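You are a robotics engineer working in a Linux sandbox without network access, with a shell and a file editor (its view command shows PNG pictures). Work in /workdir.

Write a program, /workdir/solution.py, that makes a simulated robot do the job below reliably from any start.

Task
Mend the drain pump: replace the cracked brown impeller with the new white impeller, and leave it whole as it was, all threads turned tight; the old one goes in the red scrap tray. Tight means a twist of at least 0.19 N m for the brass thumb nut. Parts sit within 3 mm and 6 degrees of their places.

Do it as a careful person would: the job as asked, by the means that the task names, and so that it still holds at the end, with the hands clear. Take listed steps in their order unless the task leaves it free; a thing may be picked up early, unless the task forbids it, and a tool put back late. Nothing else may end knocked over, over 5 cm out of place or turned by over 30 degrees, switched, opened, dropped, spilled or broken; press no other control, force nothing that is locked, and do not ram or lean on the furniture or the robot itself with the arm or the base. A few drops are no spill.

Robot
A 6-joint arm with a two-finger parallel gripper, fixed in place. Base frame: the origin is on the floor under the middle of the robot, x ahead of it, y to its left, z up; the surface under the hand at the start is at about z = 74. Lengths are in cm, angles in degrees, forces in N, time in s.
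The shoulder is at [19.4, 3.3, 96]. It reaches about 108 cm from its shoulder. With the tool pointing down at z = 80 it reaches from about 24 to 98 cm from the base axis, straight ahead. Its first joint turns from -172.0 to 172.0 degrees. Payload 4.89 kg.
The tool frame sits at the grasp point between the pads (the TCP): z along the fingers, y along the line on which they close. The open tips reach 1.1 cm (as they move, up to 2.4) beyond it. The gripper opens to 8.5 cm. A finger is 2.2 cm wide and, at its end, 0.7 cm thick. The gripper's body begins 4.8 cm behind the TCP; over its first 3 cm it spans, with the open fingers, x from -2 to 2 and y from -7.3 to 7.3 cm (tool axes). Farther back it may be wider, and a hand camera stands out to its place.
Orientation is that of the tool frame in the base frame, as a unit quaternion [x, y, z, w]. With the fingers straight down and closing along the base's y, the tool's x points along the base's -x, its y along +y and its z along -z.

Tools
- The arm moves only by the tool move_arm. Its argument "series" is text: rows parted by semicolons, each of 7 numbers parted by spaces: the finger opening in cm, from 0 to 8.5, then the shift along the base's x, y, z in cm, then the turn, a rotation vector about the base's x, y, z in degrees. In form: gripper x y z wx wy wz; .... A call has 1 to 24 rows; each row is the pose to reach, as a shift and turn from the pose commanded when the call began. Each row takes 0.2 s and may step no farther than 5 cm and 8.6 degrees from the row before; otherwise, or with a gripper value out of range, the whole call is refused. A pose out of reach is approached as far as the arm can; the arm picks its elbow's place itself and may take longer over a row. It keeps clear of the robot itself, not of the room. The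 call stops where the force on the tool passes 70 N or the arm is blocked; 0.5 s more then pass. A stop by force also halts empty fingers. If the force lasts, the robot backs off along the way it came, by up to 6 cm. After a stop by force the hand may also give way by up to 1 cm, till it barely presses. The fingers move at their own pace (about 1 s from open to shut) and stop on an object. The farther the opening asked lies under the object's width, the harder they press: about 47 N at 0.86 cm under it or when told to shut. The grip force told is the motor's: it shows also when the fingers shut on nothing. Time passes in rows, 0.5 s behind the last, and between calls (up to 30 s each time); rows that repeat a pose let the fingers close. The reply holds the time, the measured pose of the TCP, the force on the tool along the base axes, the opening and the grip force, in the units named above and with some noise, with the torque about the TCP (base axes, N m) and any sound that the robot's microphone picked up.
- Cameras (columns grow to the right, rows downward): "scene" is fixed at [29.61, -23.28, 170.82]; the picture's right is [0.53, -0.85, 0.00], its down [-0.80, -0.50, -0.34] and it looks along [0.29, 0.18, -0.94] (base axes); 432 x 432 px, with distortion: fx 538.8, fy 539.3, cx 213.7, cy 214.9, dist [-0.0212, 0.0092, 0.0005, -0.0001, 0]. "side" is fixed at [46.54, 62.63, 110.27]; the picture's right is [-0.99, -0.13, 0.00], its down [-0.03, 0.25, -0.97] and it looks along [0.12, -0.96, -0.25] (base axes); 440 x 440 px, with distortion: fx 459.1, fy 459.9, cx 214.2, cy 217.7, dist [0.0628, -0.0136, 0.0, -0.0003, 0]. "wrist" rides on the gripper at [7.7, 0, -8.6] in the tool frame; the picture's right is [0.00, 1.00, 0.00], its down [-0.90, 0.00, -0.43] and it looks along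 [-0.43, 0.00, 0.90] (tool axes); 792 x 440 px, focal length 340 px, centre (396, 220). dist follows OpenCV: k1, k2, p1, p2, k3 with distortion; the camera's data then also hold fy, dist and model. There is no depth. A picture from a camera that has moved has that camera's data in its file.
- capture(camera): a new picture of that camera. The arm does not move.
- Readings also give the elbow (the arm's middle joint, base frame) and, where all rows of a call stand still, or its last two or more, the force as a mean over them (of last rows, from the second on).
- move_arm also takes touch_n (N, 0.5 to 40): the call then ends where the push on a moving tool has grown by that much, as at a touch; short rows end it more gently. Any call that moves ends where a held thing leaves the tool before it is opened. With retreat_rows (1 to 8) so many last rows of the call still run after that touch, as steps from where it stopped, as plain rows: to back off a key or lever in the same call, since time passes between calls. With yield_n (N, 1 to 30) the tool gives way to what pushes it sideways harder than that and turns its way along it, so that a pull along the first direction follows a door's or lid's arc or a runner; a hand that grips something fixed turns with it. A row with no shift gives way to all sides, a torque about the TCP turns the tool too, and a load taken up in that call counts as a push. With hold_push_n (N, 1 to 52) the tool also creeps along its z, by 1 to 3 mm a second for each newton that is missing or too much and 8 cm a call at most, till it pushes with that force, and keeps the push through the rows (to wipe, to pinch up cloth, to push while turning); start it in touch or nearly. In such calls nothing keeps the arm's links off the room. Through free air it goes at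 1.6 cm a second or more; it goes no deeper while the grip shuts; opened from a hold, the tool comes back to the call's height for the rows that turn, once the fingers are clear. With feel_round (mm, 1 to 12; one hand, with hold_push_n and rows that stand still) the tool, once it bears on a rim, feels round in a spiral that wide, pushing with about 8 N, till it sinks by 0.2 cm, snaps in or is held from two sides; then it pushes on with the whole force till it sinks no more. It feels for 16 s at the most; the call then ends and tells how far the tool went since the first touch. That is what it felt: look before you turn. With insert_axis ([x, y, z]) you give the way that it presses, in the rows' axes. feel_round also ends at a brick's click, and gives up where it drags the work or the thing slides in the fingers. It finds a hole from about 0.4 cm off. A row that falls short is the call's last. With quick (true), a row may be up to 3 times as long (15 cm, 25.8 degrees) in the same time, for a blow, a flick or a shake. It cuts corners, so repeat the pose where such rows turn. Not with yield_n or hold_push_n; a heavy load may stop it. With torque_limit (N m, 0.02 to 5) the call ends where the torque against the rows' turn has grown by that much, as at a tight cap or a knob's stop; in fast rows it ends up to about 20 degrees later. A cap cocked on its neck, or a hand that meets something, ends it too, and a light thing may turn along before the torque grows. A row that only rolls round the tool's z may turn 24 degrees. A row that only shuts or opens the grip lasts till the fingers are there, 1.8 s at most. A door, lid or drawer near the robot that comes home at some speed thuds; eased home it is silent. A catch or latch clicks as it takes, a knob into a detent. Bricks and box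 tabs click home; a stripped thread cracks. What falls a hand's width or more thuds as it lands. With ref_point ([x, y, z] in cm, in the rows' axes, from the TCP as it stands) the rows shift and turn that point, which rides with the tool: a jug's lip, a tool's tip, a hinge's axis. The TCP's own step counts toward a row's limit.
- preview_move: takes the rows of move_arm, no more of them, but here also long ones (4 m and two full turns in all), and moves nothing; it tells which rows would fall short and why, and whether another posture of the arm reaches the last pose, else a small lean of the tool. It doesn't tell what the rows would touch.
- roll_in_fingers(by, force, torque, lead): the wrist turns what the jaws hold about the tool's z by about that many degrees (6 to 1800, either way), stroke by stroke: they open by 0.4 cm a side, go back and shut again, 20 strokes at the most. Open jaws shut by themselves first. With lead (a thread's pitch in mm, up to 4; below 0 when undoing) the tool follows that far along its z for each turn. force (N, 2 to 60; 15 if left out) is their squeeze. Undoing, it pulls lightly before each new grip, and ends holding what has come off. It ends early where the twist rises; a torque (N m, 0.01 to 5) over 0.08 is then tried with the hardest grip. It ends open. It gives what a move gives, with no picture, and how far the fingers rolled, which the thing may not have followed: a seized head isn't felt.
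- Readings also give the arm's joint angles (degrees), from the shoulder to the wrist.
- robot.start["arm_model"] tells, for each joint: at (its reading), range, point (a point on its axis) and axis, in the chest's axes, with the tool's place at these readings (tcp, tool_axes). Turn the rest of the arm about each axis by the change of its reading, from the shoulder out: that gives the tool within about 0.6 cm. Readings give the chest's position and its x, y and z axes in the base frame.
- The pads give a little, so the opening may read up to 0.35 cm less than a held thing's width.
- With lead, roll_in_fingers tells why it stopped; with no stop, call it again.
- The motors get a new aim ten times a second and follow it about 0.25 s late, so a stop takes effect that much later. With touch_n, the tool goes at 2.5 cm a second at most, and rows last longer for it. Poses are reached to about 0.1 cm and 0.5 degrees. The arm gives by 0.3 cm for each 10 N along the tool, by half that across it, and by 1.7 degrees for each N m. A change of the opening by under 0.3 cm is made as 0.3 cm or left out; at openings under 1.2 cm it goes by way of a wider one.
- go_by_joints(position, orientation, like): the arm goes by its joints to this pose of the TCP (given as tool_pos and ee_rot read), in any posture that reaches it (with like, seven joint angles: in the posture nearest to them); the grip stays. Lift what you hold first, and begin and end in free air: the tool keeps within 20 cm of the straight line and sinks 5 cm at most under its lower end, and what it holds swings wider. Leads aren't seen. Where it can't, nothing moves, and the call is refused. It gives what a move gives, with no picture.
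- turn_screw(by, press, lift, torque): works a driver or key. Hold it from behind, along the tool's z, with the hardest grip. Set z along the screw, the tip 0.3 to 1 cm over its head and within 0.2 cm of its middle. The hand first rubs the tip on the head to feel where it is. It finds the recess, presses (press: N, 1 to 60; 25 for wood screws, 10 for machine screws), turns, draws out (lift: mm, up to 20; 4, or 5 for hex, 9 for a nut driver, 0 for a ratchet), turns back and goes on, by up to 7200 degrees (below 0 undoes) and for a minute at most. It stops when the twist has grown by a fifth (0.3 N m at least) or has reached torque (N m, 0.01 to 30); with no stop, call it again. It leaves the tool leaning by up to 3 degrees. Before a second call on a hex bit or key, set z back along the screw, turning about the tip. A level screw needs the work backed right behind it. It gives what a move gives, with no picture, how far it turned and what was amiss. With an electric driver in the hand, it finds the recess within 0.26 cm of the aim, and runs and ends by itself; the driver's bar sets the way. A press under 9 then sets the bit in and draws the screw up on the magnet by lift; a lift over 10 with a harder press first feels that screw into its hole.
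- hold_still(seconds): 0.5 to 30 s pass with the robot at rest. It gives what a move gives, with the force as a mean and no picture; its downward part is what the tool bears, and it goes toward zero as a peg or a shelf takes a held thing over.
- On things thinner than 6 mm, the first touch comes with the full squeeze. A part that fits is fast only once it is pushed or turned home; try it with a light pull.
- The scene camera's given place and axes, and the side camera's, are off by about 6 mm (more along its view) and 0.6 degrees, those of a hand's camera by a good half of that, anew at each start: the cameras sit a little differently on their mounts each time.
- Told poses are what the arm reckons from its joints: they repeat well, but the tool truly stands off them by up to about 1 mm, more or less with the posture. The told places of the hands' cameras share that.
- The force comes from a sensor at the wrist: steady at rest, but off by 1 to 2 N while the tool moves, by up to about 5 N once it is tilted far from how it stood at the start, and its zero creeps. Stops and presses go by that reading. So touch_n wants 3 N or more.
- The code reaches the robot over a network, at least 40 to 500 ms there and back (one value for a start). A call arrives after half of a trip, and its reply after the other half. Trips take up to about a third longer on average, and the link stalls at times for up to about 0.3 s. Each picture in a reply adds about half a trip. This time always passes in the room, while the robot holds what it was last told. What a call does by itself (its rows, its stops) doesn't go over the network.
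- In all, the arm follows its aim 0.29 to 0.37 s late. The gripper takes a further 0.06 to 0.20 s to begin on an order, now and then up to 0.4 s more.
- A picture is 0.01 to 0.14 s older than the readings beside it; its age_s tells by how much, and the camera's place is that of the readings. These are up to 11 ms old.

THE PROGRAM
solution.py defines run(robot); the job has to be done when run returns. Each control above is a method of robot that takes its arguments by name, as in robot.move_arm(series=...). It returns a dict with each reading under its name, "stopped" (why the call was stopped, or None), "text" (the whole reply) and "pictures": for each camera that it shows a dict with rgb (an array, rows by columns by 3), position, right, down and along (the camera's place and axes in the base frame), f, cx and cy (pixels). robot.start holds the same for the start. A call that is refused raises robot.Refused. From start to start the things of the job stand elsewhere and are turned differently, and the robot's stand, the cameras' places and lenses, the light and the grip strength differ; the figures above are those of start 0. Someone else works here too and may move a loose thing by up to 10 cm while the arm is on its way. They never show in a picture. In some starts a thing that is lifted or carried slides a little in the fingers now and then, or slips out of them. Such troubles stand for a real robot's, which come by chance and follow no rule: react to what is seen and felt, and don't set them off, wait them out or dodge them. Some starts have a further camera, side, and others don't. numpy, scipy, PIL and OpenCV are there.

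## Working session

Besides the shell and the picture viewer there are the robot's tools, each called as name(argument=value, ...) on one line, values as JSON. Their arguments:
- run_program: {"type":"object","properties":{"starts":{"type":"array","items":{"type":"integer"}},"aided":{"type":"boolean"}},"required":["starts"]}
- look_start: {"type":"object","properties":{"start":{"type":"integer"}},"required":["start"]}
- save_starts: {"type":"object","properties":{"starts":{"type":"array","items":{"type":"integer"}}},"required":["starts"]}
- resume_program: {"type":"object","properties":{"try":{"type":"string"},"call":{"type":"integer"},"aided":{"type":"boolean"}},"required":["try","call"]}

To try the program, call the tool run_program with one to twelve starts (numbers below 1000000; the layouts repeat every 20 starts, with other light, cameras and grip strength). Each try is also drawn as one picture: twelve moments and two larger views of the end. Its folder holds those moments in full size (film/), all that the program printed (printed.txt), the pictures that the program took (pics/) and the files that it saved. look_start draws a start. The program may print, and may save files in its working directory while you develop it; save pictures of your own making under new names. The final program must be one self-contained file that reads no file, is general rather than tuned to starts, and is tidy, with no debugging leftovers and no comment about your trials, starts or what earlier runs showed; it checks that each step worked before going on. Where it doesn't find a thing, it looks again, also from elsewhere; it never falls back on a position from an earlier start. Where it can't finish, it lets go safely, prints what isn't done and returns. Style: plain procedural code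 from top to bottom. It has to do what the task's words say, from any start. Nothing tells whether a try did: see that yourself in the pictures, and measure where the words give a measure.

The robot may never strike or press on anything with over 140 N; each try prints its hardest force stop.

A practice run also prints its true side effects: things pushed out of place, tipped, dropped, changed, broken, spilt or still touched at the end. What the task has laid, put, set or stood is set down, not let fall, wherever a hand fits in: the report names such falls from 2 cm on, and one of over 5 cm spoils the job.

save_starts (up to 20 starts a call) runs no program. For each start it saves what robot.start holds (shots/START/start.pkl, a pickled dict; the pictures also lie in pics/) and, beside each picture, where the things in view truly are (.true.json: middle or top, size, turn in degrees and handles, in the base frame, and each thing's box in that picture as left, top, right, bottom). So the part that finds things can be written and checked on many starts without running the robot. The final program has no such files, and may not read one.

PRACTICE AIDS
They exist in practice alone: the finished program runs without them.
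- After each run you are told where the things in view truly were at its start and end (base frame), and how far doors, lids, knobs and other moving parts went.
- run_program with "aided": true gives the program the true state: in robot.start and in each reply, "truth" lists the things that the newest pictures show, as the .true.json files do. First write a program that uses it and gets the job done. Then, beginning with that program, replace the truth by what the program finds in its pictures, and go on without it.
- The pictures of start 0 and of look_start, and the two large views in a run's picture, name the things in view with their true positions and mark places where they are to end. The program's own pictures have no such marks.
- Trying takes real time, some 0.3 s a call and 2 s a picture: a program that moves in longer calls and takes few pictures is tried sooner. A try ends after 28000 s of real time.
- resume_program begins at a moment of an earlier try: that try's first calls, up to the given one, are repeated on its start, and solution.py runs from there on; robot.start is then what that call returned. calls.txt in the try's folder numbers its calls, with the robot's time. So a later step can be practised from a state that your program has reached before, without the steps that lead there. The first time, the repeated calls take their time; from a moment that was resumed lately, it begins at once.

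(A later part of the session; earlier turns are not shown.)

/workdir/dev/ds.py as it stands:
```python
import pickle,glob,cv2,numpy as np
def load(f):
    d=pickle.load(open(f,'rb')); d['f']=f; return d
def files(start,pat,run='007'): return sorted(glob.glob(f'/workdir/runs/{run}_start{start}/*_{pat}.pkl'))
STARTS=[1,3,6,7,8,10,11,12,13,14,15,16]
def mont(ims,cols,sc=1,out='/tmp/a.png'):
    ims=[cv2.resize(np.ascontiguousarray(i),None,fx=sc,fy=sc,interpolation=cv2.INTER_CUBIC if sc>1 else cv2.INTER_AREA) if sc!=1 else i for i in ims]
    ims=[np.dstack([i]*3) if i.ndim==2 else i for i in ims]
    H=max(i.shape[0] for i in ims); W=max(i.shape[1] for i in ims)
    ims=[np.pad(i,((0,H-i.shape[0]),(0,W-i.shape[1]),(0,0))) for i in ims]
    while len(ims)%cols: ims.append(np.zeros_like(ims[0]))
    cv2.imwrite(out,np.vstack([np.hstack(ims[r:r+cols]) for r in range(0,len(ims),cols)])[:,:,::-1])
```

View /tmp/a.png

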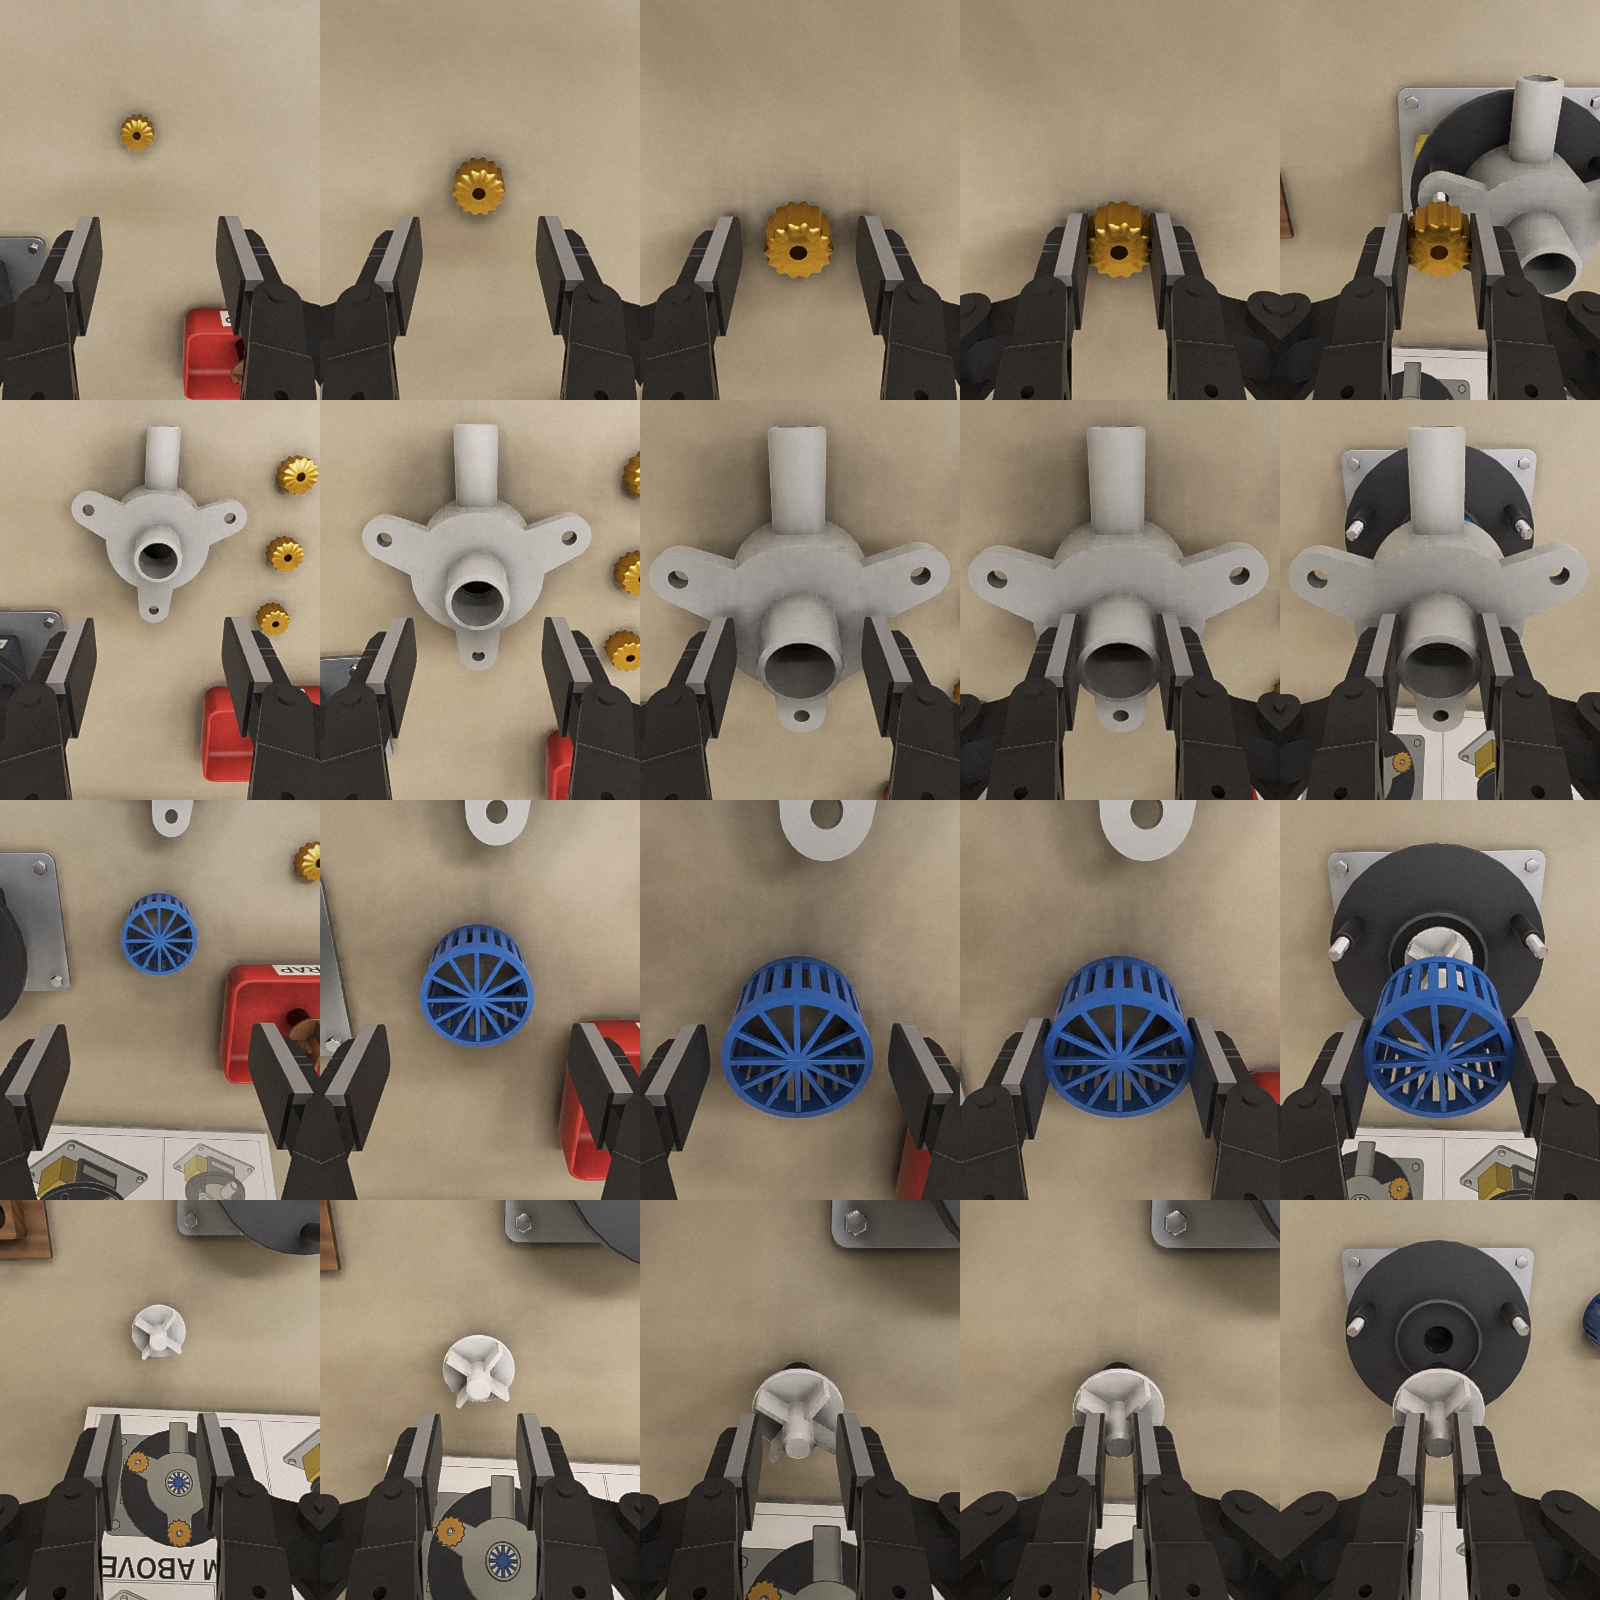

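```bash
cd /workdir; python - <<'E'
import re,glob,numpy as np
for d in sorted(glob.glob('runs/00[67]_start*')):
    L=[l for l in open(d+'/printed.txt') if l.startswith(('INHAND','LOST','MOVED','STOP','GIVEUP'))]
    prev=None; out=[]
    for l in L:
        if not l.startswith('INHAND'): out.append('   '+l.strip()[:150]); continue
        m=re.match(r'INHAND (\S+) (\S+) \[(.*?)\] tilt (\S+) yaw (\S+) gap (\S+)',l)
        if not m: out.append('   '+l.strip()); continue
        tag=m[1]; v=np.array(m[3].split(),float); yaw=float(m[5])
        if tag.startswith(('grip','off')): prev=(v,yaw,l); continue
        if prev and (np.linalg.norm(v-prev[0])>.17 or abs(yaw-prev[1])>2 or float(m[4])>0) and not tag.startswith('set'): out.append('   '+prev[2].strip()[7:80]+' -> '+l.strip()[7:80])
        prev=(v,yaw,l)
    print(d); print('\n'.join(out))
E
```

```text
runs/006_start0

runs/006_start5

runs/006_start9

runs/007_start1
   lift_hous 304.0 [0.04 0.03 3.39] tilt 0 yaw -90 gap 3.0 [63.6, 21.1, 89.6 -> carried_hous 306.7 [-0.05  0.05  3.47] tilt 2 yaw -93 gap 3.0 [43.0, 23.3
   carried_hous 306.7 [-0.05  0.05  3.47] tilt 2 yaw -93 gap 3.0 [43.0, 23.3 -> lowered_hous 309.2 [-0.1   0.02  3.54] tilt 2 yaw -93 gap 3.0 [43.1, 23.4
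   grip_white 374.5 [0.05 0.01 4.37] tilt 1 yaw -126 gap 1.18 [78.7, 23.7, 7 -> lift_white 377.3 [0.09 0.01 4.4 ] tilt 1 yaw -126 gap 1.18 [78.6, 23.7, 8
   carried_white 379.5 [ 0.04 -0.04  4.39] tilt 0 yaw -126 gap 1.18 [64.0, 2 -> lowered_white 381.5 [-0.01  0.08  4.89] tilt 0 yaw -125 gap 1.18 [64.0, 2
   grip_strai 398.6 [-0.   -0.03  2.29] tilt 0 yaw -90 gap 5.24 [53.4, 32.2, -> lift_strai 401.4 [0.05 0.02 2.2 ] tilt 0 yaw -85 gap 5.24 [53.3, 32.2, 87
   lift_strai 401.4 [0.05 0.02 2.2 ] tilt 0 yaw -85 gap 5.24 [53.3, 32.2, 87 -> carried_strai 403.6 [0.01 0.03 2.24] tilt 1 yaw -86 gap 5.24 [64.0, 21.6,
   carried_nut 454.1 [ 0.03 -0.05  1.76] tilt 0 yaw -68 gap 2.39 [67.6, 25.1 -> lowered_nut 455.8 [0.1  0.03 1.82] tilt 1 yaw -68 gap 2.39 [67.5, 25.1, 8
   grip_nut 611.4 [-0.04 -0.04  1.87] tilt 0 yaw -68 gap 2.39 [37.9, 32.2, 7 -> lift_nut 614.2 [0.01 0.   1.82] tilt 1 yaw -68 gap 2.39 [37.8, 32.2, 87.6
   lift_nut 614.2 [0.01 0.   1.82] tilt 1 yaw -68 gap 2.39 [37.8, 32.2, 87.6 -> carried_nut 616.8 [-0.02  0.03  1.85] tilt 1 yaw -68 gap 2.39 [59.2, 23.3
   MOVED near nut [33.6 27.9 74.8] [40.2 23.1 74.8] 781.5
   MOVED far nut [40.2 23.1 74.8] [41.5 22.1 74.8] 785.0
runs/007_start10
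   grip_hous 289.2 [ 0.02 -0.04  3.43] tilt 0 yaw -90 gap 3.0 [60.1, 31.7, 8 -> lift_hous 291.2 [-0.01  0.    3.49] tilt 1 yaw -90 gap 3.0 [60.1, 31.7, 8
   grip_crack 332.5 [-0.    0.02  4.44] tilt 0 yaw -90 gap 1.2 [60.5, 32.2,  -> lift_crack 334.7 [0.03 0.   4.51] tilt 1 yaw -90 gap 1.2 [60.5, 32.2, 89.
   lift_crack 334.7 [0.03 0.   4.51] tilt 1 yaw -90 gap 1.2 [60.5, 32.2, 89. -> carried_crack 337.7 [ 0.08 -0.    4.45] tilt 1 yaw -91 gap 1.2 [47.0, 56.
   carried_crack 337.7 [ 0.08 -0.    4.45] tilt 1 yaw -91 gap 1.2 [47.0, 56. -> lowered_crack 340.1 [ 0.04 -0.05  4.43] tilt 1 yaw -91 gap 1.2 [47.1, 56.
   grip_white 357.8 [-0.02  0.04  4.4 ] tilt 0 yaw 28 gap 1.2 [88.8, 28.9, 7 -> lift_white 360.3 [-0.   -0.02  4.38] tilt 1 yaw 28 gap 1.2 [88.8, 28.9, 8
   lift_white 360.3 [-0.   -0.02  4.38] tilt 1 yaw 28 gap 1.2 [88.8, 28.9, 8 -> carried_white 363.1 [-0.07 -0.01  4.39] tilt 1 yaw 28 gap 1.2 [60.5, 32.2
   carried_white 363.1 [-0.07 -0.01  4.39] tilt 1 yaw 28 gap 1.2 [60.5, 32.2 -> lowered_white 365.0 [-0.09  0.05  4.44] tilt 1 yaw 28 gap 1.2 [60.6, 32.3
   grip_strai 382.7 [-0.03  0.04  2.27] tilt 0 yaw -90 gap 5.25 [50.0, 42.7, -> lift_strai 385.4 [ 0.02 -0.05  2.28] tilt 1 yaw -90 gap 5.25 [50.0, 42.6,
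   lift_strai 385.4 [ 0.02 -0.05  2.28] tilt 1 yaw -90 gap 5.25 [50.0, 42.6, -> carried_strai 387.5 [0.02 0.02 2.26] tilt 1 yaw -91 gap 5.25 [60.5, 32.2,
   carried_strai 387.5 [0.02 0.02 2.26] tilt 1 yaw -91 gap 5.25 [60.5, 32.2, -> lowered_strai 389.1 [-0.04  0.    2.19] tilt 1 yaw -90 gap 5.25 [60.5, 32
   carried_hous 410.2 [ 0.04 -0.03  3.43] tilt 0 yaw -90 gap 3.0 [60.1, 31.7 -> lowered_hous 411.9 [-0.06 -0.04  3.53] tilt 1 yaw -91 gap 3.0 [60.1, 31.9
   grip_nut 430.2 [-0.05 -0.02  1.89] tilt 0 yaw -82 gap 2.55 [38.6, 47.2, 7 -> lift_nut 432.9 [ 0.06 -0.04  1.91] tilt 1 yaw -82 gap 2.55 [38.6, 47.1, 8
   lift_nut 432.9 [ 0.06 -0.04  1.91] tilt 1 yaw -82 gap 2.55 [38.6, 47.1, 8 -> carried_nut 435.7 [0.08 0.04 1.87] tilt 1 yaw -82 gap 2.55 [64.0, 35.7, 8
   carried_nut 435.7 [0.08 0.04 1.87] tilt 1 yaw -82 gap 2.55 [64.0, 35.7, 8 -> lowered_nut 437.1 [ 0.03 -0.03  1.91] tilt 1 yaw -82 gap 2.55 [64.1, 35.8
runs/007_start11
   off 185.8 [0.07 0.07 1.8 ] tilt 0 yaw -83 gap 2.56 [62.8, 33.9, 87.7] -> lift_nut 187.3 [0.08 0.06 1.83] tilt 1 yaw -83 gap 2.56 [62.8, 33.9, 87.7
   lift_nut 187.3 [0.08 0.06 1.83] tilt 1 yaw -83 gap 2.56 [62.8, 33.9, 87.7 -> carried_nut 192.9 [-0.09 -0.03  1.83] tilt 0 yaw -84 gap 2.56 [41.5, 42.8
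   grip_hous 297.7 [-0.09 -0.06  3.46] tilt 0 yaw -90 gap 3.0 [67.2, 31.7, 8 -> lift_hous 299.8 [-0.09 -0.05  3.47] tilt 1 yaw -90 gap 3.0 [67.2, 31.7, 8
   lift_hous 299.8 [-0.09 -0.05  3.47] tilt 1 yaw -90 gap 3.0 [67.2, 31.7, 8 -> carried_hous 302.3 [-0.03 -0.01  3.47] tilt 1 yaw -90 gap 3.0 [46.6, 33.9
   carried_hous 302.3 [-0.03 -0.01  3.47] tilt 1 yaw -90 gap 3.0 [46.6, 33.9 -> lowered_hous 304.9 [-0.08 -0.06  3.39] tilt 1 yaw -90 gap 3.0 [46.7, 33.9
   grip_strai 320.8 [-0.02 -0.1   2.15] tilt 0 yaw -90 gap 5.24 [67.6, 32.1, -> lift_strai 322.9 [-0.03 -0.    2.16] tilt 1 yaw -90 gap 5.24 [67.5, 32.2,
   lift_crack 347.3 [ 0.07 -0.07  4.43] tilt 0 yaw -90 gap 1.2 [67.4, 32.2,  -> carried_crack 350.2 [-0.02 -0.02  4.51] tilt 1 yaw -90 gap 1.2 [54.1, 56.
   carried_crack 350.2 [-0.02 -0.02  4.51] tilt 1 yaw -90 gap 1.2 [54.1, 56. -> lowered_crack 352.7 [ 0.02 -0.07  4.44] tilt 1 yaw -89 gap 1.2 [54.2, 56.
   grip_nut 603.0 [ 0.04 -0.    1.84] tilt 0 yaw -83 gap 2.56 [41.4, 42.8, 7 -> lift_nut 605.7 [0.01 0.02 1.82] tilt 1 yaw -83 gap 2.56 [41.3, 42.8, 87.7
   carried_nut 608.6 [ 0.05 -0.01  1.8 ] tilt 0 yaw -83 gap 2.56 [62.8, 33.9 -> lowered_nut 610.1 [ 0.05 -0.1   1.84] tilt 1 yaw -83 gap 2.56 [62.7, 33.9
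runs/007_start12
   grip_hous 258.4 [-0.04 -0.01  3.44] tilt 0 yaw -90 gap 2.99 [54.9, -25.0, -> lift_hous 260.0 [-0.06 -0.02  3.44] tilt 1 yaw -90 gap 2.99 [54.9, -25.0,
   carried_hous 262.0 [-0.06  0.01  3.46] tilt 0 yaw -90 gap 2.99 [42.0, -9. -> lowered_hous 264.0 [-0.1  -0.03  3.38] tilt 1 yaw -90 gap 2.99 [42.0, -9.
   grip_white 312.0 [0.04 0.01 4.38] tilt 0 yaw 151 gap 1.21 [69.4, -32.5, 7 -> lift_white 314.2 [ 0.06 -0.    4.47] tilt 1 yaw 151 gap 1.21 [69.3, -32.5
   grip_strai 329.9 [-0.02 -0.05  2.27] tilt 0 yaw -90 gap 5.24 [55.6, -10.2 -> lift_strai 332.1 [-0.08  0.02  2.24] tilt 1 yaw -90 gap 5.24 [55.6, -10.1
   grip_nut 367.5 [-0.03 -0.02  1.91] tilt 0 yaw -67 gap 2.4 [50.6, 0.9, 74. -> lift_nut 369.7 [ 0.05 -0.04  1.86] tilt 1 yaw -67 gap 2.4 [50.5, 0.9, 87.
runs/007_start13
   off 102.1 [0.06 0.04 1.93] tilt 0 yaw -68 gap 2.4 [78.3, 28.6, 87.6] -> lift_nut 103.7 [-0.01 -0.03  1.86] tilt 1 yaw -68 gap 2.4 [78.2, 28.7, 87
   lift_strai 324.7 [-0.07 -0.01  2.2 ] tilt 0 yaw -90 gap 5.24 [74.6, 25.1, -> carried_strai 326.8 [-0.08  0.01  2.18] tilt 1 yaw -90 gap 5.24 [64.0, 35
   carried_strai 326.8 [-0.08  0.01  2.18] tilt 1 yaw -90 gap 5.24 [64.0, 35 -> lowered_strai 329.3 [0.02 0.   2.15] tilt 1 yaw -90 gap 5.24 [64.0, 35.7,
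   grip_crack 344.9 [-0.03  0.07  4.41] tilt 1 yaw -90 gap 1.21 [74.6, 25.1, -> lift_crack 347.2 [-0.03  0.1   4.42] tilt 1 yaw -90 gap 1.21 [74.5, 25.2,
   lift_crack 347.2 [-0.03  0.1   4.42] tilt 1 yaw -90 gap 1.21 [74.5, 25.2, -> carried_crack 350.2 [-0.04  0.06  4.43] tilt 1 yaw -90 gap 1.21 [61.1, 49
   carried_crack 350.2 [-0.04  0.06  4.43] tilt 1 yaw -90 gap 1.21 [61.1, 49 -> lowered_crack 352.7 [-0.02  0.1   4.44] tilt 1 yaw -90 gap 1.21 [61.2, 49
   grip_white 370.8 [ 0.   -0.02  4.35] tilt 0 yaw -49 gap 1.21 [70.2, 7.2,  -> lift_white 373.5 [-0.05 -0.03  4.4 ] tilt 1 yaw -49 gap 1.21 [70.2, 7.2, 
   lift_white 373.5 [-0.05 -0.03  4.4 ] tilt 1 yaw -49 gap 1.21 [70.2, 7.2,  -> carried_white 376.8 [0.04 0.06 4.43] tilt 1 yaw -49 gap 1.21 [74.6, 25.0,
   carried_white 376.8 [0.04 0.06 4.43] tilt 1 yaw -49 gap 1.21 [74.6, 25.0, -> lowered_white 379.6 [ 0.08 -0.04  4.36] tilt 1 yaw -49 gap 1.21 [74.5, 25
   lift_strai 398.8 [-0.01 -0.03  2.15] tilt 0 yaw -90 gap 5.24 [64.1, 35.8, -> carried_strai 400.9 [ 0.07 -0.03  1.96] tilt 0 yaw -84 gap 5.24 [74.6, 25
   MOVED near hous [54.13160388 27.21679502 77.4       ] [49.61679502 24.73160388 77.4       ] 415.3
   lift_hous 427.2 [-0.02  0.03  3.39] tilt 0 yaw -90 gap 2.99 [49.2, 24.3,  -> carried_hous 430.1 [-0.    0.02  3.39] tilt 1 yaw -90 gap 2.99 [74.2, 24.
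   grip_nut 449.9 [-0.02  0.01  1.81] tilt 0 yaw -68 gap 2.4 [52.7, 39.9, 74 -> lift_nut 452.6 [ 0.   -0.    1.83] tilt 1 yaw -68 gap 2.4 [52.7, 39.9, 87
   carried_nut 455.3 [0.02 0.03 1.86] tilt 0 yaw -68 gap 2.4 [78.2, 28.7, 87 -> lowered_nut 456.9 [0.04 0.03 1.85] tilt 1 yaw -68 gap 2.4 [78.1, 28.7, 86
   grip_nut 594.1 [0.02 0.02 1.87] tilt 0 yaw -67 gap 2.4 [48.5, 35.7, 74.8] -> lift_nut 596.9 [0.01 0.02 1.94] tilt 1 yaw -67 gap 2.4 [48.5, 35.7, 87.6]
runs/007_start14
   off 180.0 [0.04 0.   1.87] tilt 0 yaw -67 gap 2.39 [66.3, 16.2, 87.7] -> lift_nut 181.4 [ 0.03 -0.01  1.85] tilt 1 yaw -67 gap 2.39 [66.3, 16.2, 8
   grip_strai 309.2 [0.1  0.04 2.19] tilt 0 yaw -90 gap 5.25 [71.0, 14.5, 81 -> lift_strai 311.3 [ 0.02 -0.04  2.13] tilt 1 yaw -90 gap 5.25 [71.1, 14.5,
   carried_strai 313.3 [ 0.07 -0.03  2.17] tilt 0 yaw -90 gap 5.25 [60.4, 25 -> lowered_strai 315.9 [0.05 0.01 2.14] tilt 1 yaw -90 gap 5.25 [60.5, 25.1,
   lift_crack 332.6 [0.04 0.02 4.47] tilt 0 yaw -90 gap 1.2 [71.0, 14.5, 89. -> carried_crack 336.2 [-0.02  0.01  4.49] tilt 1 yaw -90 gap 1.2 [57.7, 39.
   grip_white 356.4 [0.02 0.06 4.38] tilt 1 yaw -64 gap 1.2 [75.9, -1.5, 77. -> lift_white 360.0 [0.04 0.05 4.39] tilt 1 yaw -64 gap 1.2 [75.9, -1.6, 89.
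   lift_white 360.0 [0.04 0.05 4.39] tilt 1 yaw -64 gap 1.2 [75.9, -1.6, 89. -> carried_white 362.2 [0.04 0.04 4.47] tilt 1 yaw -64 gap 1.2 [71.0, 14.5, 
   carried_white 362.2 [0.04 0.04 4.47] tilt 1 yaw -64 gap 1.2 [71.0, 14.5,  -> lowered_white 364.0 [0.04 0.09 4.42] tilt 1 yaw -64 gap 1.2 [71.0, 14.5, 
   grip_strai 379.8 [ 0.06 -0.01  2.19] tilt 0 yaw -90 gap 5.25 [60.5, 25.1, -> lift_strai 382.4 [0.07 0.03 2.16] tilt 1 yaw -90 gap 5.25 [60.4, 25.1, 87
   grip_hous 403.6 [-0.05 -0.    3.38] tilt 0 yaw -89 gap 2.99 [50.2, 16.2,  -> lift_hous 406.1 [-0.07  0.02  3.38] tilt 1 yaw -89 gap 2.99 [50.2, 16.3, 
   lift_hous 406.1 [-0.07  0.02  3.38] tilt 1 yaw -89 gap 2.99 [50.2, 16.3,  -> carried_hous 408.8 [-0.03  0.06  3.38] tilt 1 yaw -89 gap 2.99 [70.7, 14.
   grip_nut 727.6 [-0.12 -0.03  1.89] tilt 0 yaw -67 gap 2.39 [40.8, 20.8, 7 -> lift_nut 730.3 [-0.07 -0.01  1.97] tilt 1 yaw -67 gap 2.39 [40.7, 20.8, 8
runs/007_start15
   off 96.0 [ 0.1  -0.02  1.89] tilt 0 yaw -69 gap 2.39 [35.1, 60.6, 87.7] -> lift_nut 97.2 [ 0.09 -0.    1.89] tilt 1 yaw -69 gap 2.39 [35.1, 60.6, 87
   lift_nut 258.9 [0.   0.   1.85] tilt 0 yaw -67 gap 2.39 [39.6, 53.3, 87.7 -> carried_nut 263.1 [ 0.03 -0.    1.91] tilt 1 yaw -67 gap 2.39 [9.0, 38.4,
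   grip_hous 278.9 [-0.06  0.01  3.37] tilt 0 yaw -90 gap 3.01 [35.0, 54.9,  -> lift_hous 280.7 [-0.08 -0.01  3.36] tilt 1 yaw -90 gap 3.01 [35.0, 54.9, 
   lift_hous 280.7 [-0.08 -0.01  3.36] tilt 1 yaw -90 gap 3.01 [35.0, 54.9,  -> carried_hous 282.9 [-0.05 -0.02  3.35] tilt 1 yaw -90 gap 3.01 [19.0, 41.
   grip_crack 318.0 [ 0.04 -0.02  4.38] tilt 0 yaw -90 gap 1.21 [35.0, 55.5, -> lift_crack 320.0 [0.03 0.02 4.4 ] tilt 1 yaw -90 gap 1.21 [35.0, 55.5, 89
   lift_crack 320.0 [0.03 0.02 4.4 ] tilt 1 yaw -90 gap 1.21 [35.0, 55.5, 89 -> carried_crack 322.6 [ 0.04 -0.02  4.41] tilt 1 yaw -90 gap 1.21 [8.0, 63.
   carried_crack 322.6 [ 0.04 -0.02  4.41] tilt 1 yaw -90 gap 1.21 [8.0, 63. -> lowered_crack 324.8 [0.08 0.01 4.47] tilt 1 yaw -90 gap 1.21 [8.0, 63.4, 
   grip_white 339.9 [ 0.   -0.07  4.37] tilt 1 yaw 133 gap 1.21 [41.6, 40.6, -> lift_white 342.3 [-0.03 -0.04  4.36] tilt 1 yaw 133 gap 1.21 [41.6, 40.6,
   lift_white 342.3 [-0.03 -0.04  4.36] tilt 1 yaw 133 gap 1.21 [41.6, 40.6, -> carried_white 344.3 [-0.05 -0.01  4.49] tilt 1 yaw 133 gap 1.21 [35.0, 55
   carried_white 344.3 [-0.05 -0.01  4.49] tilt 1 yaw 133 gap 1.21 [35.0, 55 -> lowered_white 345.9 [-0.06 -0.06  4.47] tilt 1 yaw 133 gap 1.21 [35.1, 55
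runs/007_start16
   off 91.0 [-0.18  0.1   1.82] tilt 0 yaw -157 gap 2.39 [78.0, 21.6, 87.7] -> lift_nut 92.1 [-0.09  0.09  1.84] tilt 1 yaw -157 gap 2.39 [78.1, 21.6, 8
   lift_nut 92.1 [-0.09  0.09  1.84] tilt 1 yaw -157 gap 2.39 [78.1, 21.6, 8 -> carried_nut 96.3 [-0.04 -0.04  1.86] tilt 1 yaw -157 gap 2.39 [52.7, 32.9
   lift_nut 173.0 [0.06 0.13 1.93] tilt 0 yaw -112 gap 2.39 [69.8, 19.6, 87. -> carried_nut 177.1 [ 0.04 -0.12  1.94] tilt 0 yaw -113 gap 2.39 [48.4, 28.
   lift_nut 251.5 [0.08 0.08 1.86] tilt 0 yaw -67 gap 2.39 [76.4, 13.2, 87.6 -> carried_nut 255.4 [ 0.16 -0.07  1.82] tilt 1 yaw -67 gap 2.39 [44.1, 24.2
   carried_strai 292.1 [-0.12 -0.08  2.19] tilt 0 yaw -90 gap 5.24 [64.1, 28 -> lowered_strai 294.2 [-0.11 -0.13  2.2 ] tilt 1 yaw -90 gap 5.24 [64.2, 28
   grip_crack 306.7 [-0.03  0.02  4.43] tilt 3 yaw -90 gap 1.2 [74.7, 18.0,  -> lift_crack 308.6 [0.06 0.05 4.47] tilt 2 yaw -90 gap 1.2 [74.6, 18.0, 89.
   lift_crack 308.6 [0.06 0.05 4.47] tilt 2 yaw -90 gap 1.2 [74.6, 18.0, 89. -> carried_crack 311.1 [-0.09  0.02  4.49] tilt 2 yaw -90 gap 1.2 [61.2, 42.
   carried_crack 311.1 [-0.09  0.02  4.49] tilt 2 yaw -90 gap 1.2 [61.2, 42. -> lowered_crack 313.1 [-0.04  0.03  4.42] tilt 2 yaw -90 gap 1.2 [61.2, 42.
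   grip_white 327.4 [ 0.02 -0.12  4.39] tilt 1 yaw 116 gap 1.2 [60.4, 10.8,  -> lift_white 329.6 [-0.01 -0.17  4.5 ] tilt 1 yaw 116 gap 1.2 [60.5, 10.7, 
   lift_white 329.6 [-0.01 -0.17  4.5 ] tilt 1 yaw 116 gap 1.2 [60.5, 10.7,  -> carried_white 331.4 [ 0.02 -0.16  4.45] tilt 1 yaw 116 gap 1.2 [74.7, 17.
   carried_white 331.4 [ 0.02 -0.16  4.45] tilt 1 yaw 116 gap 1.2 [74.7, 17. -> lowered_white 332.9 [-0.   -0.16  4.43] tilt 1 yaw 116 gap 1.2 [74.7, 17.
   grip_strai 344.8 [ 0.06 -0.02  2.25] tilt 0 yaw -90 gap 5.24 [64.2, 28.6, -> lift_strai 347.0 [ 0.1  -0.1   2.28] tilt 1 yaw -90 gap 5.24 [64.2, 28.5,
   grip_nut 718.2 [ 0.07 -0.02  1.85] tilt 0 yaw -67 gap 2.39 [44.2, 24.2, 7 -> lift_nut 720.5 [ 0.05 -0.09  1.84] tilt 1 yaw -67 gap 2.39 [44.2, 24.1, 8
runs/007_start3
   lift_hous 267.9 [-0.03 -0.08  3.34] tilt 0 yaw -90 gap 3.0 [30.1, 54.9, 8 -> carried_hous 270.1 [-0.   -0.07  3.37] tilt 1 yaw -90 gap 3.0 [14.1, 41.9
   carried_hous 270.1 [-0.   -0.07  3.37] tilt 1 yaw -90 gap 3.0 [14.1, 41.9 -> lowered_hous 272.1 [ 0.01 -0.04  3.42] tilt 1 yaw -90 gap 3.0 [14.0, 41.9
   grip_strai 284.5 [ 0.03 -0.07  2.27] tilt 0 yaw -90 gap 5.24 [30.0, 55.5, -> lift_strai 286.1 [ 0.   -0.07  2.21] tilt 1 yaw -90 gap 5.24 [30.0, 55.5,
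   grip_crack 302.0 [0.07 0.03 4.44] tilt 0 yaw -90 gap 1.2 [30.0, 55.5, 79. -> lift_crack 303.9 [ 0.07 -0.02  4.52] tilt 1 yaw -90 gap 1.2 [30.0, 55.5, 
   grip_white 322.7 [ 0.01 -0.07  4.36] tilt 0 yaw -158 gap 1.2 [34.3, 39.0, -> lift_white 324.9 [-0.02 -0.04  4.47] tilt 1 yaw -158 gap 1.2 [34.3, 39.0,
   carried_white 326.9 [-0.   -0.1   4.37] tilt 0 yaw -158 gap 1.2 [30.1, 55 -> lowered_white 328.4 [0.   0.01 4.36] tilt 1 yaw -158 gap 1.2 [30.0, 55.5,
   lift_strai 343.9 [ 0.03 -0.03  2.19] tilt 0 yaw -90 gap 5.24 [15.1, 55.4, -> carried_strai 345.5 [0.03 0.03 2.19] tilt 1 yaw -90 gap 5.24 [30.0, 55.5,
   lift_hous 362.3 [ 0.1  -0.06  3.46] tilt 0 yaw -90 gap 3.0 [14.0, 41.8, 8 -> carried_hous 364.3 [ 0.11 -0.    3.46] tilt 1 yaw -90 gap 3.0 [30.1, 54.8
   carried_hous 364.3 [ 0.11 -0.    3.46] tilt 1 yaw -90 gap 3.0 [30.1, 54.8 -> lowered_hous 365.6 [ 0.04 -0.08  3.47] tilt 1 yaw -90 gap 3.0 [30.0, 54.9
   grip_nut 632.9 [-0.03 -0.07  1.84] tilt 0 yaw -67 gap 2.4 [4.1, 38.6, 74. -> lift_nut 635.2 [ 0.01 -0.03  1.82] tilt 1 yaw -67 gap 2.4 [4.0, 38.5, 87.
   lift_nut 635.2 [ 0.01 -0.03  1.82] tilt 1 yaw -67 gap 2.4 [4.0, 38.5, 87. -> carried_nut 637.8 [0.07 0.02 1.8 ] tilt 1 yaw -67 gap 2.4 [34.7, 53.3, 87
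runs/007_start6
   grip_hous 302.8 [0.02 0.02 3.41] tilt 0 yaw -90 gap 3.0 [63.6, 21.1, 83.4 -> lift_hous 304.9 [-0.02  0.    3.42] tilt 1 yaw -90 gap 3.0 [63.6, 21.1, 8
   lift_strai 328.0 [ 0.02 -0.05  2.12] tilt 0 yaw -90 gap 5.24 [64.0, 21.6, -> carried_strai 330.2 [ 0.   -0.06  2.2 ] tilt 1 yaw -90 gap 5.24 [53.4, 32
   grip_crack 348.8 [-0.    0.02  4.4 ] tilt 0 yaw -90 gap 1.2 [64.0, 21.6,  -> lift_crack 351.2 [0.04 0.04 4.44] tilt 1 yaw -90 gap 1.2 [64.0, 21.6, 89.
   grip_white 376.7 [0.02 0.09 4.39] tilt 1 yaw -55 gap 1.2 [73.2, 9.0, 77.1 -> lift_white 379.5 [0.03 0.07 4.47] tilt 1 yaw -55 gap 1.15 [73.2, 9.0, 89.
   lift_white 379.5 [0.03 0.07 4.47] tilt 1 yaw -55 gap 1.15 [73.2, 9.0, 89. -> carried_white 381.7 [0.02 0.01 4.43] tilt 2 yaw -56 gap 1.15 [63.9, 21.6,
   carried_white 381.7 [0.02 0.01 4.43] tilt 2 yaw -56 gap 1.15 [63.9, 21.6, -> lowered_white 383.7 [-0.02  0.03  4.4 ] tilt 1 yaw -55 gap 1.15 [64.0, 21
   STOP lift t 427.4 [43.52, 23.62, 93.0] F [1.2, 0.7, -0.9] M [-0.12, 0.17, 0.01] gap 1.48 0.0 j6 -30.4 stopped in row 7: the held thing left the tool; 
   grip_hous 424.4 [-0.05 -0.03  3.37] tilt 0 yaw -90 gap 3.0 [43.2, 23.2, 7 -> lift_hous 427.4 [-7.96  1.78 15.51] tilt 1 yaw -7 gap 1.48 [48.2, 30.1, 7
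   LOST hous [{'name': 'grey pump housing', 'centre': [48.2, 30.4, 77.4], 'size': [11.4, 13.5, 6.8], 'yaw': 50.0, 'tilt': 0, 'foot_top_z': [74.0, 80.8]}]
   STOP lift t 445.9 [47.75, 30.86, 90.63] F [1.2, -0.1, -0.1] M [0.01, 0.16, -0.01] gap 1.48 0.1 j6 -118.2 stopped in row 6: the held thing left the too
   grip_hous 443.5 [0.13 0.   3.44] tilt 0 yaw -90 gap 3.0 [48.3, 30.4, 77.4 -> lift_hous 445.9 [-1.54  0.42 13.23] tilt 0 yaw -84 gap 1.48 [46.8, 31.2, 
   LOST hous [{'name': 'grey pump housing', 'centre': [46.8, 31.2, 77.4], 'size': [11.4, 13.5, 6.8], 'yaw': 56.0, 'tilt': 0, 'foot_top_z': [74.0, 80.8]}]
   grip_nut 491.7 [0.01 0.05 1.78] tilt 0 yaw -68 gap 2.4 [42.1, 36.5, 74.8] -> lift_nut 494.5 [-0.    0.03  1.8 ] tilt 1 yaw -68 gap 2.4 [42.1, 36.5, 87
   lift_nut 494.5 [-0.    0.03  1.8 ] tilt 1 yaw -68 gap 2.4 [42.1, 36.5, 87 -> carried_nut 497.2 [ 0.01 -0.06  2.09] tilt 0 yaw -68 gap 2.4 [67.6, 25.1,
   STOP lift t 794.9 [33.56, 27.93, 87.48] F [0.6, 0.1, 0.1] M [0.0, 0.06, -0.01] gap 1.6 0.0 j6 -19.9 stopped in row 6: the held thing left the tool; th
   grip_nut 792.2 [-0.05 -0.04  1.87] tilt 0 yaw -67 gap 2.4 [33.6, 27.9, 74 -> lift_nut 794.9 [ 0.45 -0.06 12.68] tilt 0 yaw -51 gap 1.6 [33.3, 27.6, 74
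   LOST nut [{'name': 'brass thumb nut', 'centre': [67.6, 25.2, 84.8], 'size': [2.6, 2.6, 1.6], 'yaw': 72.0, 'tilt': 0, 'foot_top_z': [84.0, 85.6]}, {'na
   grip_nut 809.4 [-0.07 -0.03  1.85] tilt 0 yaw -51 gap 2.56 [33.3, 27.6, 7 -> lift_nut 812.2 [-0.11  0.03  1.85] tilt 1 yaw -51 gap 2.56 [33.3, 27.7, 8
   lift_nut 812.2 [-0.11  0.03  1.85] tilt 1 yaw -51 gap 2.56 [33.3, 27.7, 8 -> carried_nut 815.3 [-0.09  0.02  1.83] tilt 1 yaw -51 gap 2.56 [65.8, 16.8
runs/007_start7
   grip_strai 344.9 [0.04 0.07 2.25] tilt 0 yaw -90 gap 5.25 [60.4, 32.2, 81 -> lift_strai 347.4 [-0.03  0.03  2.21] tilt 1 yaw -90 gap 5.25 [60.4, 32.2,
   carried_crack 379.0 [-0.02 -0.07  4.49] tilt 0 yaw -90 gap 1.22 [47.2, 56 -> lowered_crack 381.8 [-0.01  0.02  4.54] tilt 1 yaw -90 gap 1.22 [47.1, 57
   grip_white 402.6 [-0.02 -0.02  4.38] tilt 1 yaw -144 gap 1.22 [75.2, 38.1 -> lift_white 405.6 [-0.05 -0.04  4.42] tilt 1 yaw -144 gap 1.22 [75.2, 38.1
   lift_white 405.6 [-0.05 -0.04  4.42] tilt 1 yaw -144 gap 1.22 [75.2, 38.1 -> carried_white 407.9 [-0.03  0.01  4.4 ] tilt 1 yaw -144 gap 1.22 [60.5, 3
   carried_white 407.9 [-0.03  0.01  4.4 ] tilt 1 yaw -144 gap 1.22 [60.5, 3 -> lowered_white 410.2 [-0.02 -0.07  4.39] tilt 1 yaw -144 gap 1.22 [60.6, 3
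   MOVED near hous [40.12426407 34.32426407 77.4       ] [33.80919902 28.23881222 77.4       ] 450.9
   STOP lift t 464.4 [33.84, 28.26, 91.47] F [0.0, -0.2, -0.1] M [0.03, 0.01, -0.05] gap 1.47 0.1 j6 -21.1 stopped in row 7: the held thing left the tool
   grip_hous 461.4 [ 0.09 -0.03  3.49] tilt 0 yaw -90 gap 3.01 [33.4, 27.7,  -> lift_hous 464.4 [-5.96  2.04 14.08] tilt 0 yaw 13 gap 1.47 [37.0, 33.7, 7
   LOST hous [{'name': 'grey pump housing', 'centre': [37.0, 33.7, 77.4], 'size': [11.4, 13.5, 6.8], 'yaw': 60.0, 'tilt': 0, 'foot_top_z': [74.0, 80.8]}]
   grip_hous 483.3 [-0.01 -0.06  3.45] tilt 0 yaw -90 gap 3.01 [37.1, 33.8,  -> lift_hous 486.3 [ 0.02 -0.    3.46] tilt 1 yaw -90 gap 3.01 [37.0, 33.7, 
   grip_nut 512.8 [ 0.02 -0.    1.88] tilt 0 yaw -83 gap 2.56 [38.6, 47.1, 7 -> lift_nut 515.9 [ 0.04 -0.    1.93] tilt 1 yaw -83 gap 2.56 [38.6, 47.1, 8
   lift_nut 515.9 [ 0.04 -0.    1.93] tilt 1 yaw -83 gap 2.56 [38.6, 47.1, 8 -> carried_nut 519.9 [ 0.05 -0.01  1.91] tilt 0 yaw -80 gap 2.56 [64.0, 35.8
   lift_nut 897.8 [ 0.06 -0.05  1.84] tilt 0 yaw -67 gap 2.4 [30.2, 38.5, 87 -> carried_nut 901.3 [0.05 0.05 1.85] tilt 1 yaw -67 gap 2.4 [62.2, 27.3, 87
   carried_nut 901.3 [0.05 0.05 1.85] tilt 1 yaw -67 gap 2.4 [62.2, 27.3, 87 -> lowered_nut 903.1 [0.04 0.   1.8 ] tilt 1 yaw -67 gap 2.4 [62.2, 27.4, 86
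runs/007_start8
   lift_nut 96.5 [0.04 0.03 1.82] tilt 0 yaw -67 gap 2.4 [64.1, 28.7, 87.7] -> carried_nut 101.0 [-0.14 -0.04  1.86] tilt 0 yaw -67 gap 2.4 [38.7, 40.0,
   carried_nut 101.0 [-0.14 -0.04  1.86] tilt 0 yaw -67 gap 2.4 [38.7, 40.0, -> lowered_nut 103.2 [-0.08 -0.05  1.84] tilt 1 yaw -67 gap 2.4 [38.7, 40.0,
   lift_nut 177.7 [0.03 0.12 1.88] tilt 0 yaw -68 gap 2.4 [55.8, 26.7, 87.6] -> carried_nut 182.2 [ 0.02 -0.07  1.93] tilt 1 yaw -68 gap 2.4 [34.3, 35.6,
   lift_nut 260.1 [-0.03  0.09  1.86] tilt 0 yaw -68 gap 2.4 [62.2, 20.2, 87 -> carried_nut 265.0 [-0.02 -0.08  1.89] tilt 0 yaw -68 gap 2.4 [30.1, 31.5,
   carried_nut 265.0 [-0.02 -0.08  1.89] tilt 0 yaw -68 gap 2.4 [30.1, 31.5, -> lowered_nut 267.2 [-0.03 -0.04  1.86] tilt 1 yaw -68 gap 2.4 [30.2, 31.4,
   grip_crack 322.0 [ 0.01 -0.03  4.48] tilt 1 yaw -90 gap 1.21 [60.5, 25.1, -> lift_crack 324.1 [ 0.04 -0.06  4.55] tilt 1 yaw -90 gap 1.21 [60.5, 25.0,
   lift_crack 324.1 [ 0.04 -0.06  4.55] tilt 1 yaw -90 gap 1.21 [60.5, 25.0, -> carried_crack 326.7 [-0.03 -0.03  4.51] tilt 1 yaw -90 gap 1.21 [47.1, 49
   carried_crack 326.7 [-0.03 -0.03  4.51] tilt 1 yaw -90 gap 1.21 [47.1, 49 -> lowered_crack 329.0 [-0.01 -0.07  4.54] tilt 1 yaw -90 gap 1.21 [47.1, 49
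   grip_white 344.5 [-0.01  0.01  4.39] tilt 1 yaw 98 gap 1.21 [69.7, 17.3,  -> lift_white 347.0 [ 0.04 -0.03  4.4 ] tilt 1 yaw 98 gap 1.21 [69.7, 17.2, 
   lift_white 347.0 [ 0.04 -0.03  4.4 ] tilt 1 yaw 98 gap 1.21 [69.7, 17.2,  -> carried_white 348.9 [ 0.01 -0.05  4.42] tilt 1 yaw 98 gap 1.21 [60.5, 25.
   carried_white 348.9 [ 0.01 -0.05  4.42] tilt 1 yaw 98 gap 1.21 [60.5, 25. -> lowered_white 350.5 [ 0.01 -0.05  4.47] tilt 1 yaw 98 gap 1.21 [60.5, 25.
   lift_strai 367.7 [ 0.03 -0.12  2.21] tilt 0 yaw -90 gap 5.24 [50.1, 35.5, -> carried_strai 369.6 [-0.   -0.01  2.17] tilt 1 yaw -91 gap 5.24 [60.5, 25
   carried_strai 369.6 [-0.   -0.01  2.17] tilt 1 yaw -91 gap 5.24 [60.5, 25 -> lowered_strai 371.0 [ 0.02 -0.14  2.2 ] tilt 1 yaw -91 gap 5.24 [60.6, 25
   grip_hous 386.0 [ 0.08 -0.04  3.44] tilt 0 yaw -90 gap 2.99 [39.7, 26.7,  -> lift_hous 388.5 [ 0.06 -0.09  3.42] tilt 1 yaw -90 gap 2.99 [39.7, 26.7, 
   grip_nut 408.1 [ 0.01 -0.06  1.94] tilt 0 yaw -68 gap 2.4 [38.8, 40.0, 74 -> lift_nut 410.6 [ 0.12 -0.07  1.97] tilt 1 yaw -68 gap 2.4 [38.7, 39.9, 87
   lift_nut 558.8 [-0.03 -0.05  1.88] tilt 0 yaw -67 gap 2.4 [34.5, 35.7, 87 -> carried_nut 561.3 [ 0.1  -0.08  1.87] tilt 1 yaw -67 gap 2.4 [55.7, 26.7,
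   carried_nut 561.3 [ 0.1  -0.08  1.87] tilt 1 yaw -67 gap 2.4 [55.7, 26.7, -> lowered_nut 562.5 [ 0.04 -0.01  1.96] tilt 1 yaw -67 gap 2.4 [55.7, 26.8,
   grip_nut 717.6 [-0.05 -0.    1.86] tilt 0 yaw -68 gap 2.4 [30.2, 31.4, 74 -> lift_nut 720.1 [-0.07 -0.02  1.86] tilt 1 yaw -68 gap 2.4 [30.2, 31.4, 87
```

```bash
cd /workdir/dev; cat > t2.py <<'E'
from ds import *
import matplotlib
def feats(rgb):
    g=np.log(cv2.GaussianBlur(rgb.astype(np.float32),(0,0),1.0)+4)
    return np.dstack([g[...,1],g[...,0]-g[...,1],g[...,2]-g[...,1]])
for s in STARTS:
    o=[]
    for t in ['c0','cal','far_nut','at_hous','at_white','near_strai']:
        F=feats(load(files(s,t)[0])['pic']['rgb'])
        f=F[::4,::4].reshape(-1,3); ok=(f[:,0]>4.2)&(f[:,2]<-.05)&(f[:,2]>-.5)
        o.append(np.median(f[ok],0))
    print(s,' | '.join('%.2f %.2f %.2f'%tuple(x) for x in o))
ims=[]
for s in [1,3,6,7,8,10,11,12,13,14,15,16]:
    rgb=load(files(s,'c0')[0])['pic']['rgb']; F=feats(rgb); f=F[::4,::4].reshape(-1,3); m=np.median(f,0)
    D=F-m
    ims.append(np.clip(128+(D[...,2]-D[...,1]*.6)*500,0,255).astype(np.uint8))
mont(ims,3,.66)
E
sed -i '/matplotlib/d' t2.py; python t2.py
```

```text
1 5.12 0.09 -0.17 | 5.14 0.09 -0.17 | 5.24 0.08 -0.13 | 5.16 0.09 -0.17 | 4.94 0.11 -0.19 | 5.05 0.09 -0.17
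3 5.14 0.07 -0.21 | 5.04 0.07 -0.22 | 5.26 0.05 -0.19 | 5.03 0.08 -0.21 | 5.09 0.08 -0.22 | 5.17 0.08 -0.22
6 5.14 0.12 -0.25 | 5.15 0.12 -0.25 | 5.25 0.10 -0.24 | 5.10 0.12 -0.24 | 4.98 0.13 -0.27 | 5.08 0.13 -0.25
7 5.31 0.10 -0.27 | 5.22 0.10 -0.28 | 5.36 0.09 -0.25 | 5.25 0.10 -0.28 | 5.13 0.12 -0.30 | 5.28 0.10 -0.28
8 5.11 0.10 -0.26 | 4.99 0.10 -0.26 | 5.11 0.08 -0.25 | 4.98 0.10 -0.26 | 4.88 0.12 -0.28 | 5.06 0.11 -0.26
10 5.12 0.07 -0.20 | 5.25 0.07 -0.21 | 5.29 0.06 -0.18 | 5.22 0.07 -0.20 | 5.08 0.08 -0.22 | 5.17 0.07 -0.21
11 5.19 0.10 -0.21 | 5.25 0.10 -0.21 | 5.29 0.09 -0.18 | 5.24 0.09 -0.20 | 4.99 0.12 -0.24 | 5.19 0.10 -0.22
12 5.18 0.07 -0.19 | 5.16 0.08 -0.20 | 5.33 0.07 -0.16 | 5.18 0.08 -0.19 | 5.06 0.11 -0.21 | 5.16 0.09 -0.20
13 5.16 0.10 -0.20 | 5.08 0.10 -0.21 | 5.12 0.09 -0.17 | 5.15 0.10 -0.20 | 5.15 0.10 -0.22 | 5.09 0.11 -0.22
14 5.13 0.12 -0.26 | 5.07 0.13 -0.26 | 5.14 0.11 -0.24 | 5.06 0.13 -0.25 | 5.04 0.15 -0.27 | 5.07 0.14 -0.26
15 5.19 0.08 -0.18 | 5.13 0.08 -0.18 | 5.21 0.06 -0.17 | 5.12 0.08 -0.18 | 5.14 0.09 -0.18 | 5.05 0.09 -0.18
16 5.25 0.05 -0.19 | 5.24 0.06 -0.19 | 5.26 0.05 -0.16 | 5.20 0.06 -0.19 | 5.19 0.06 -0.19 | 5.20 0.06 -0.20
```

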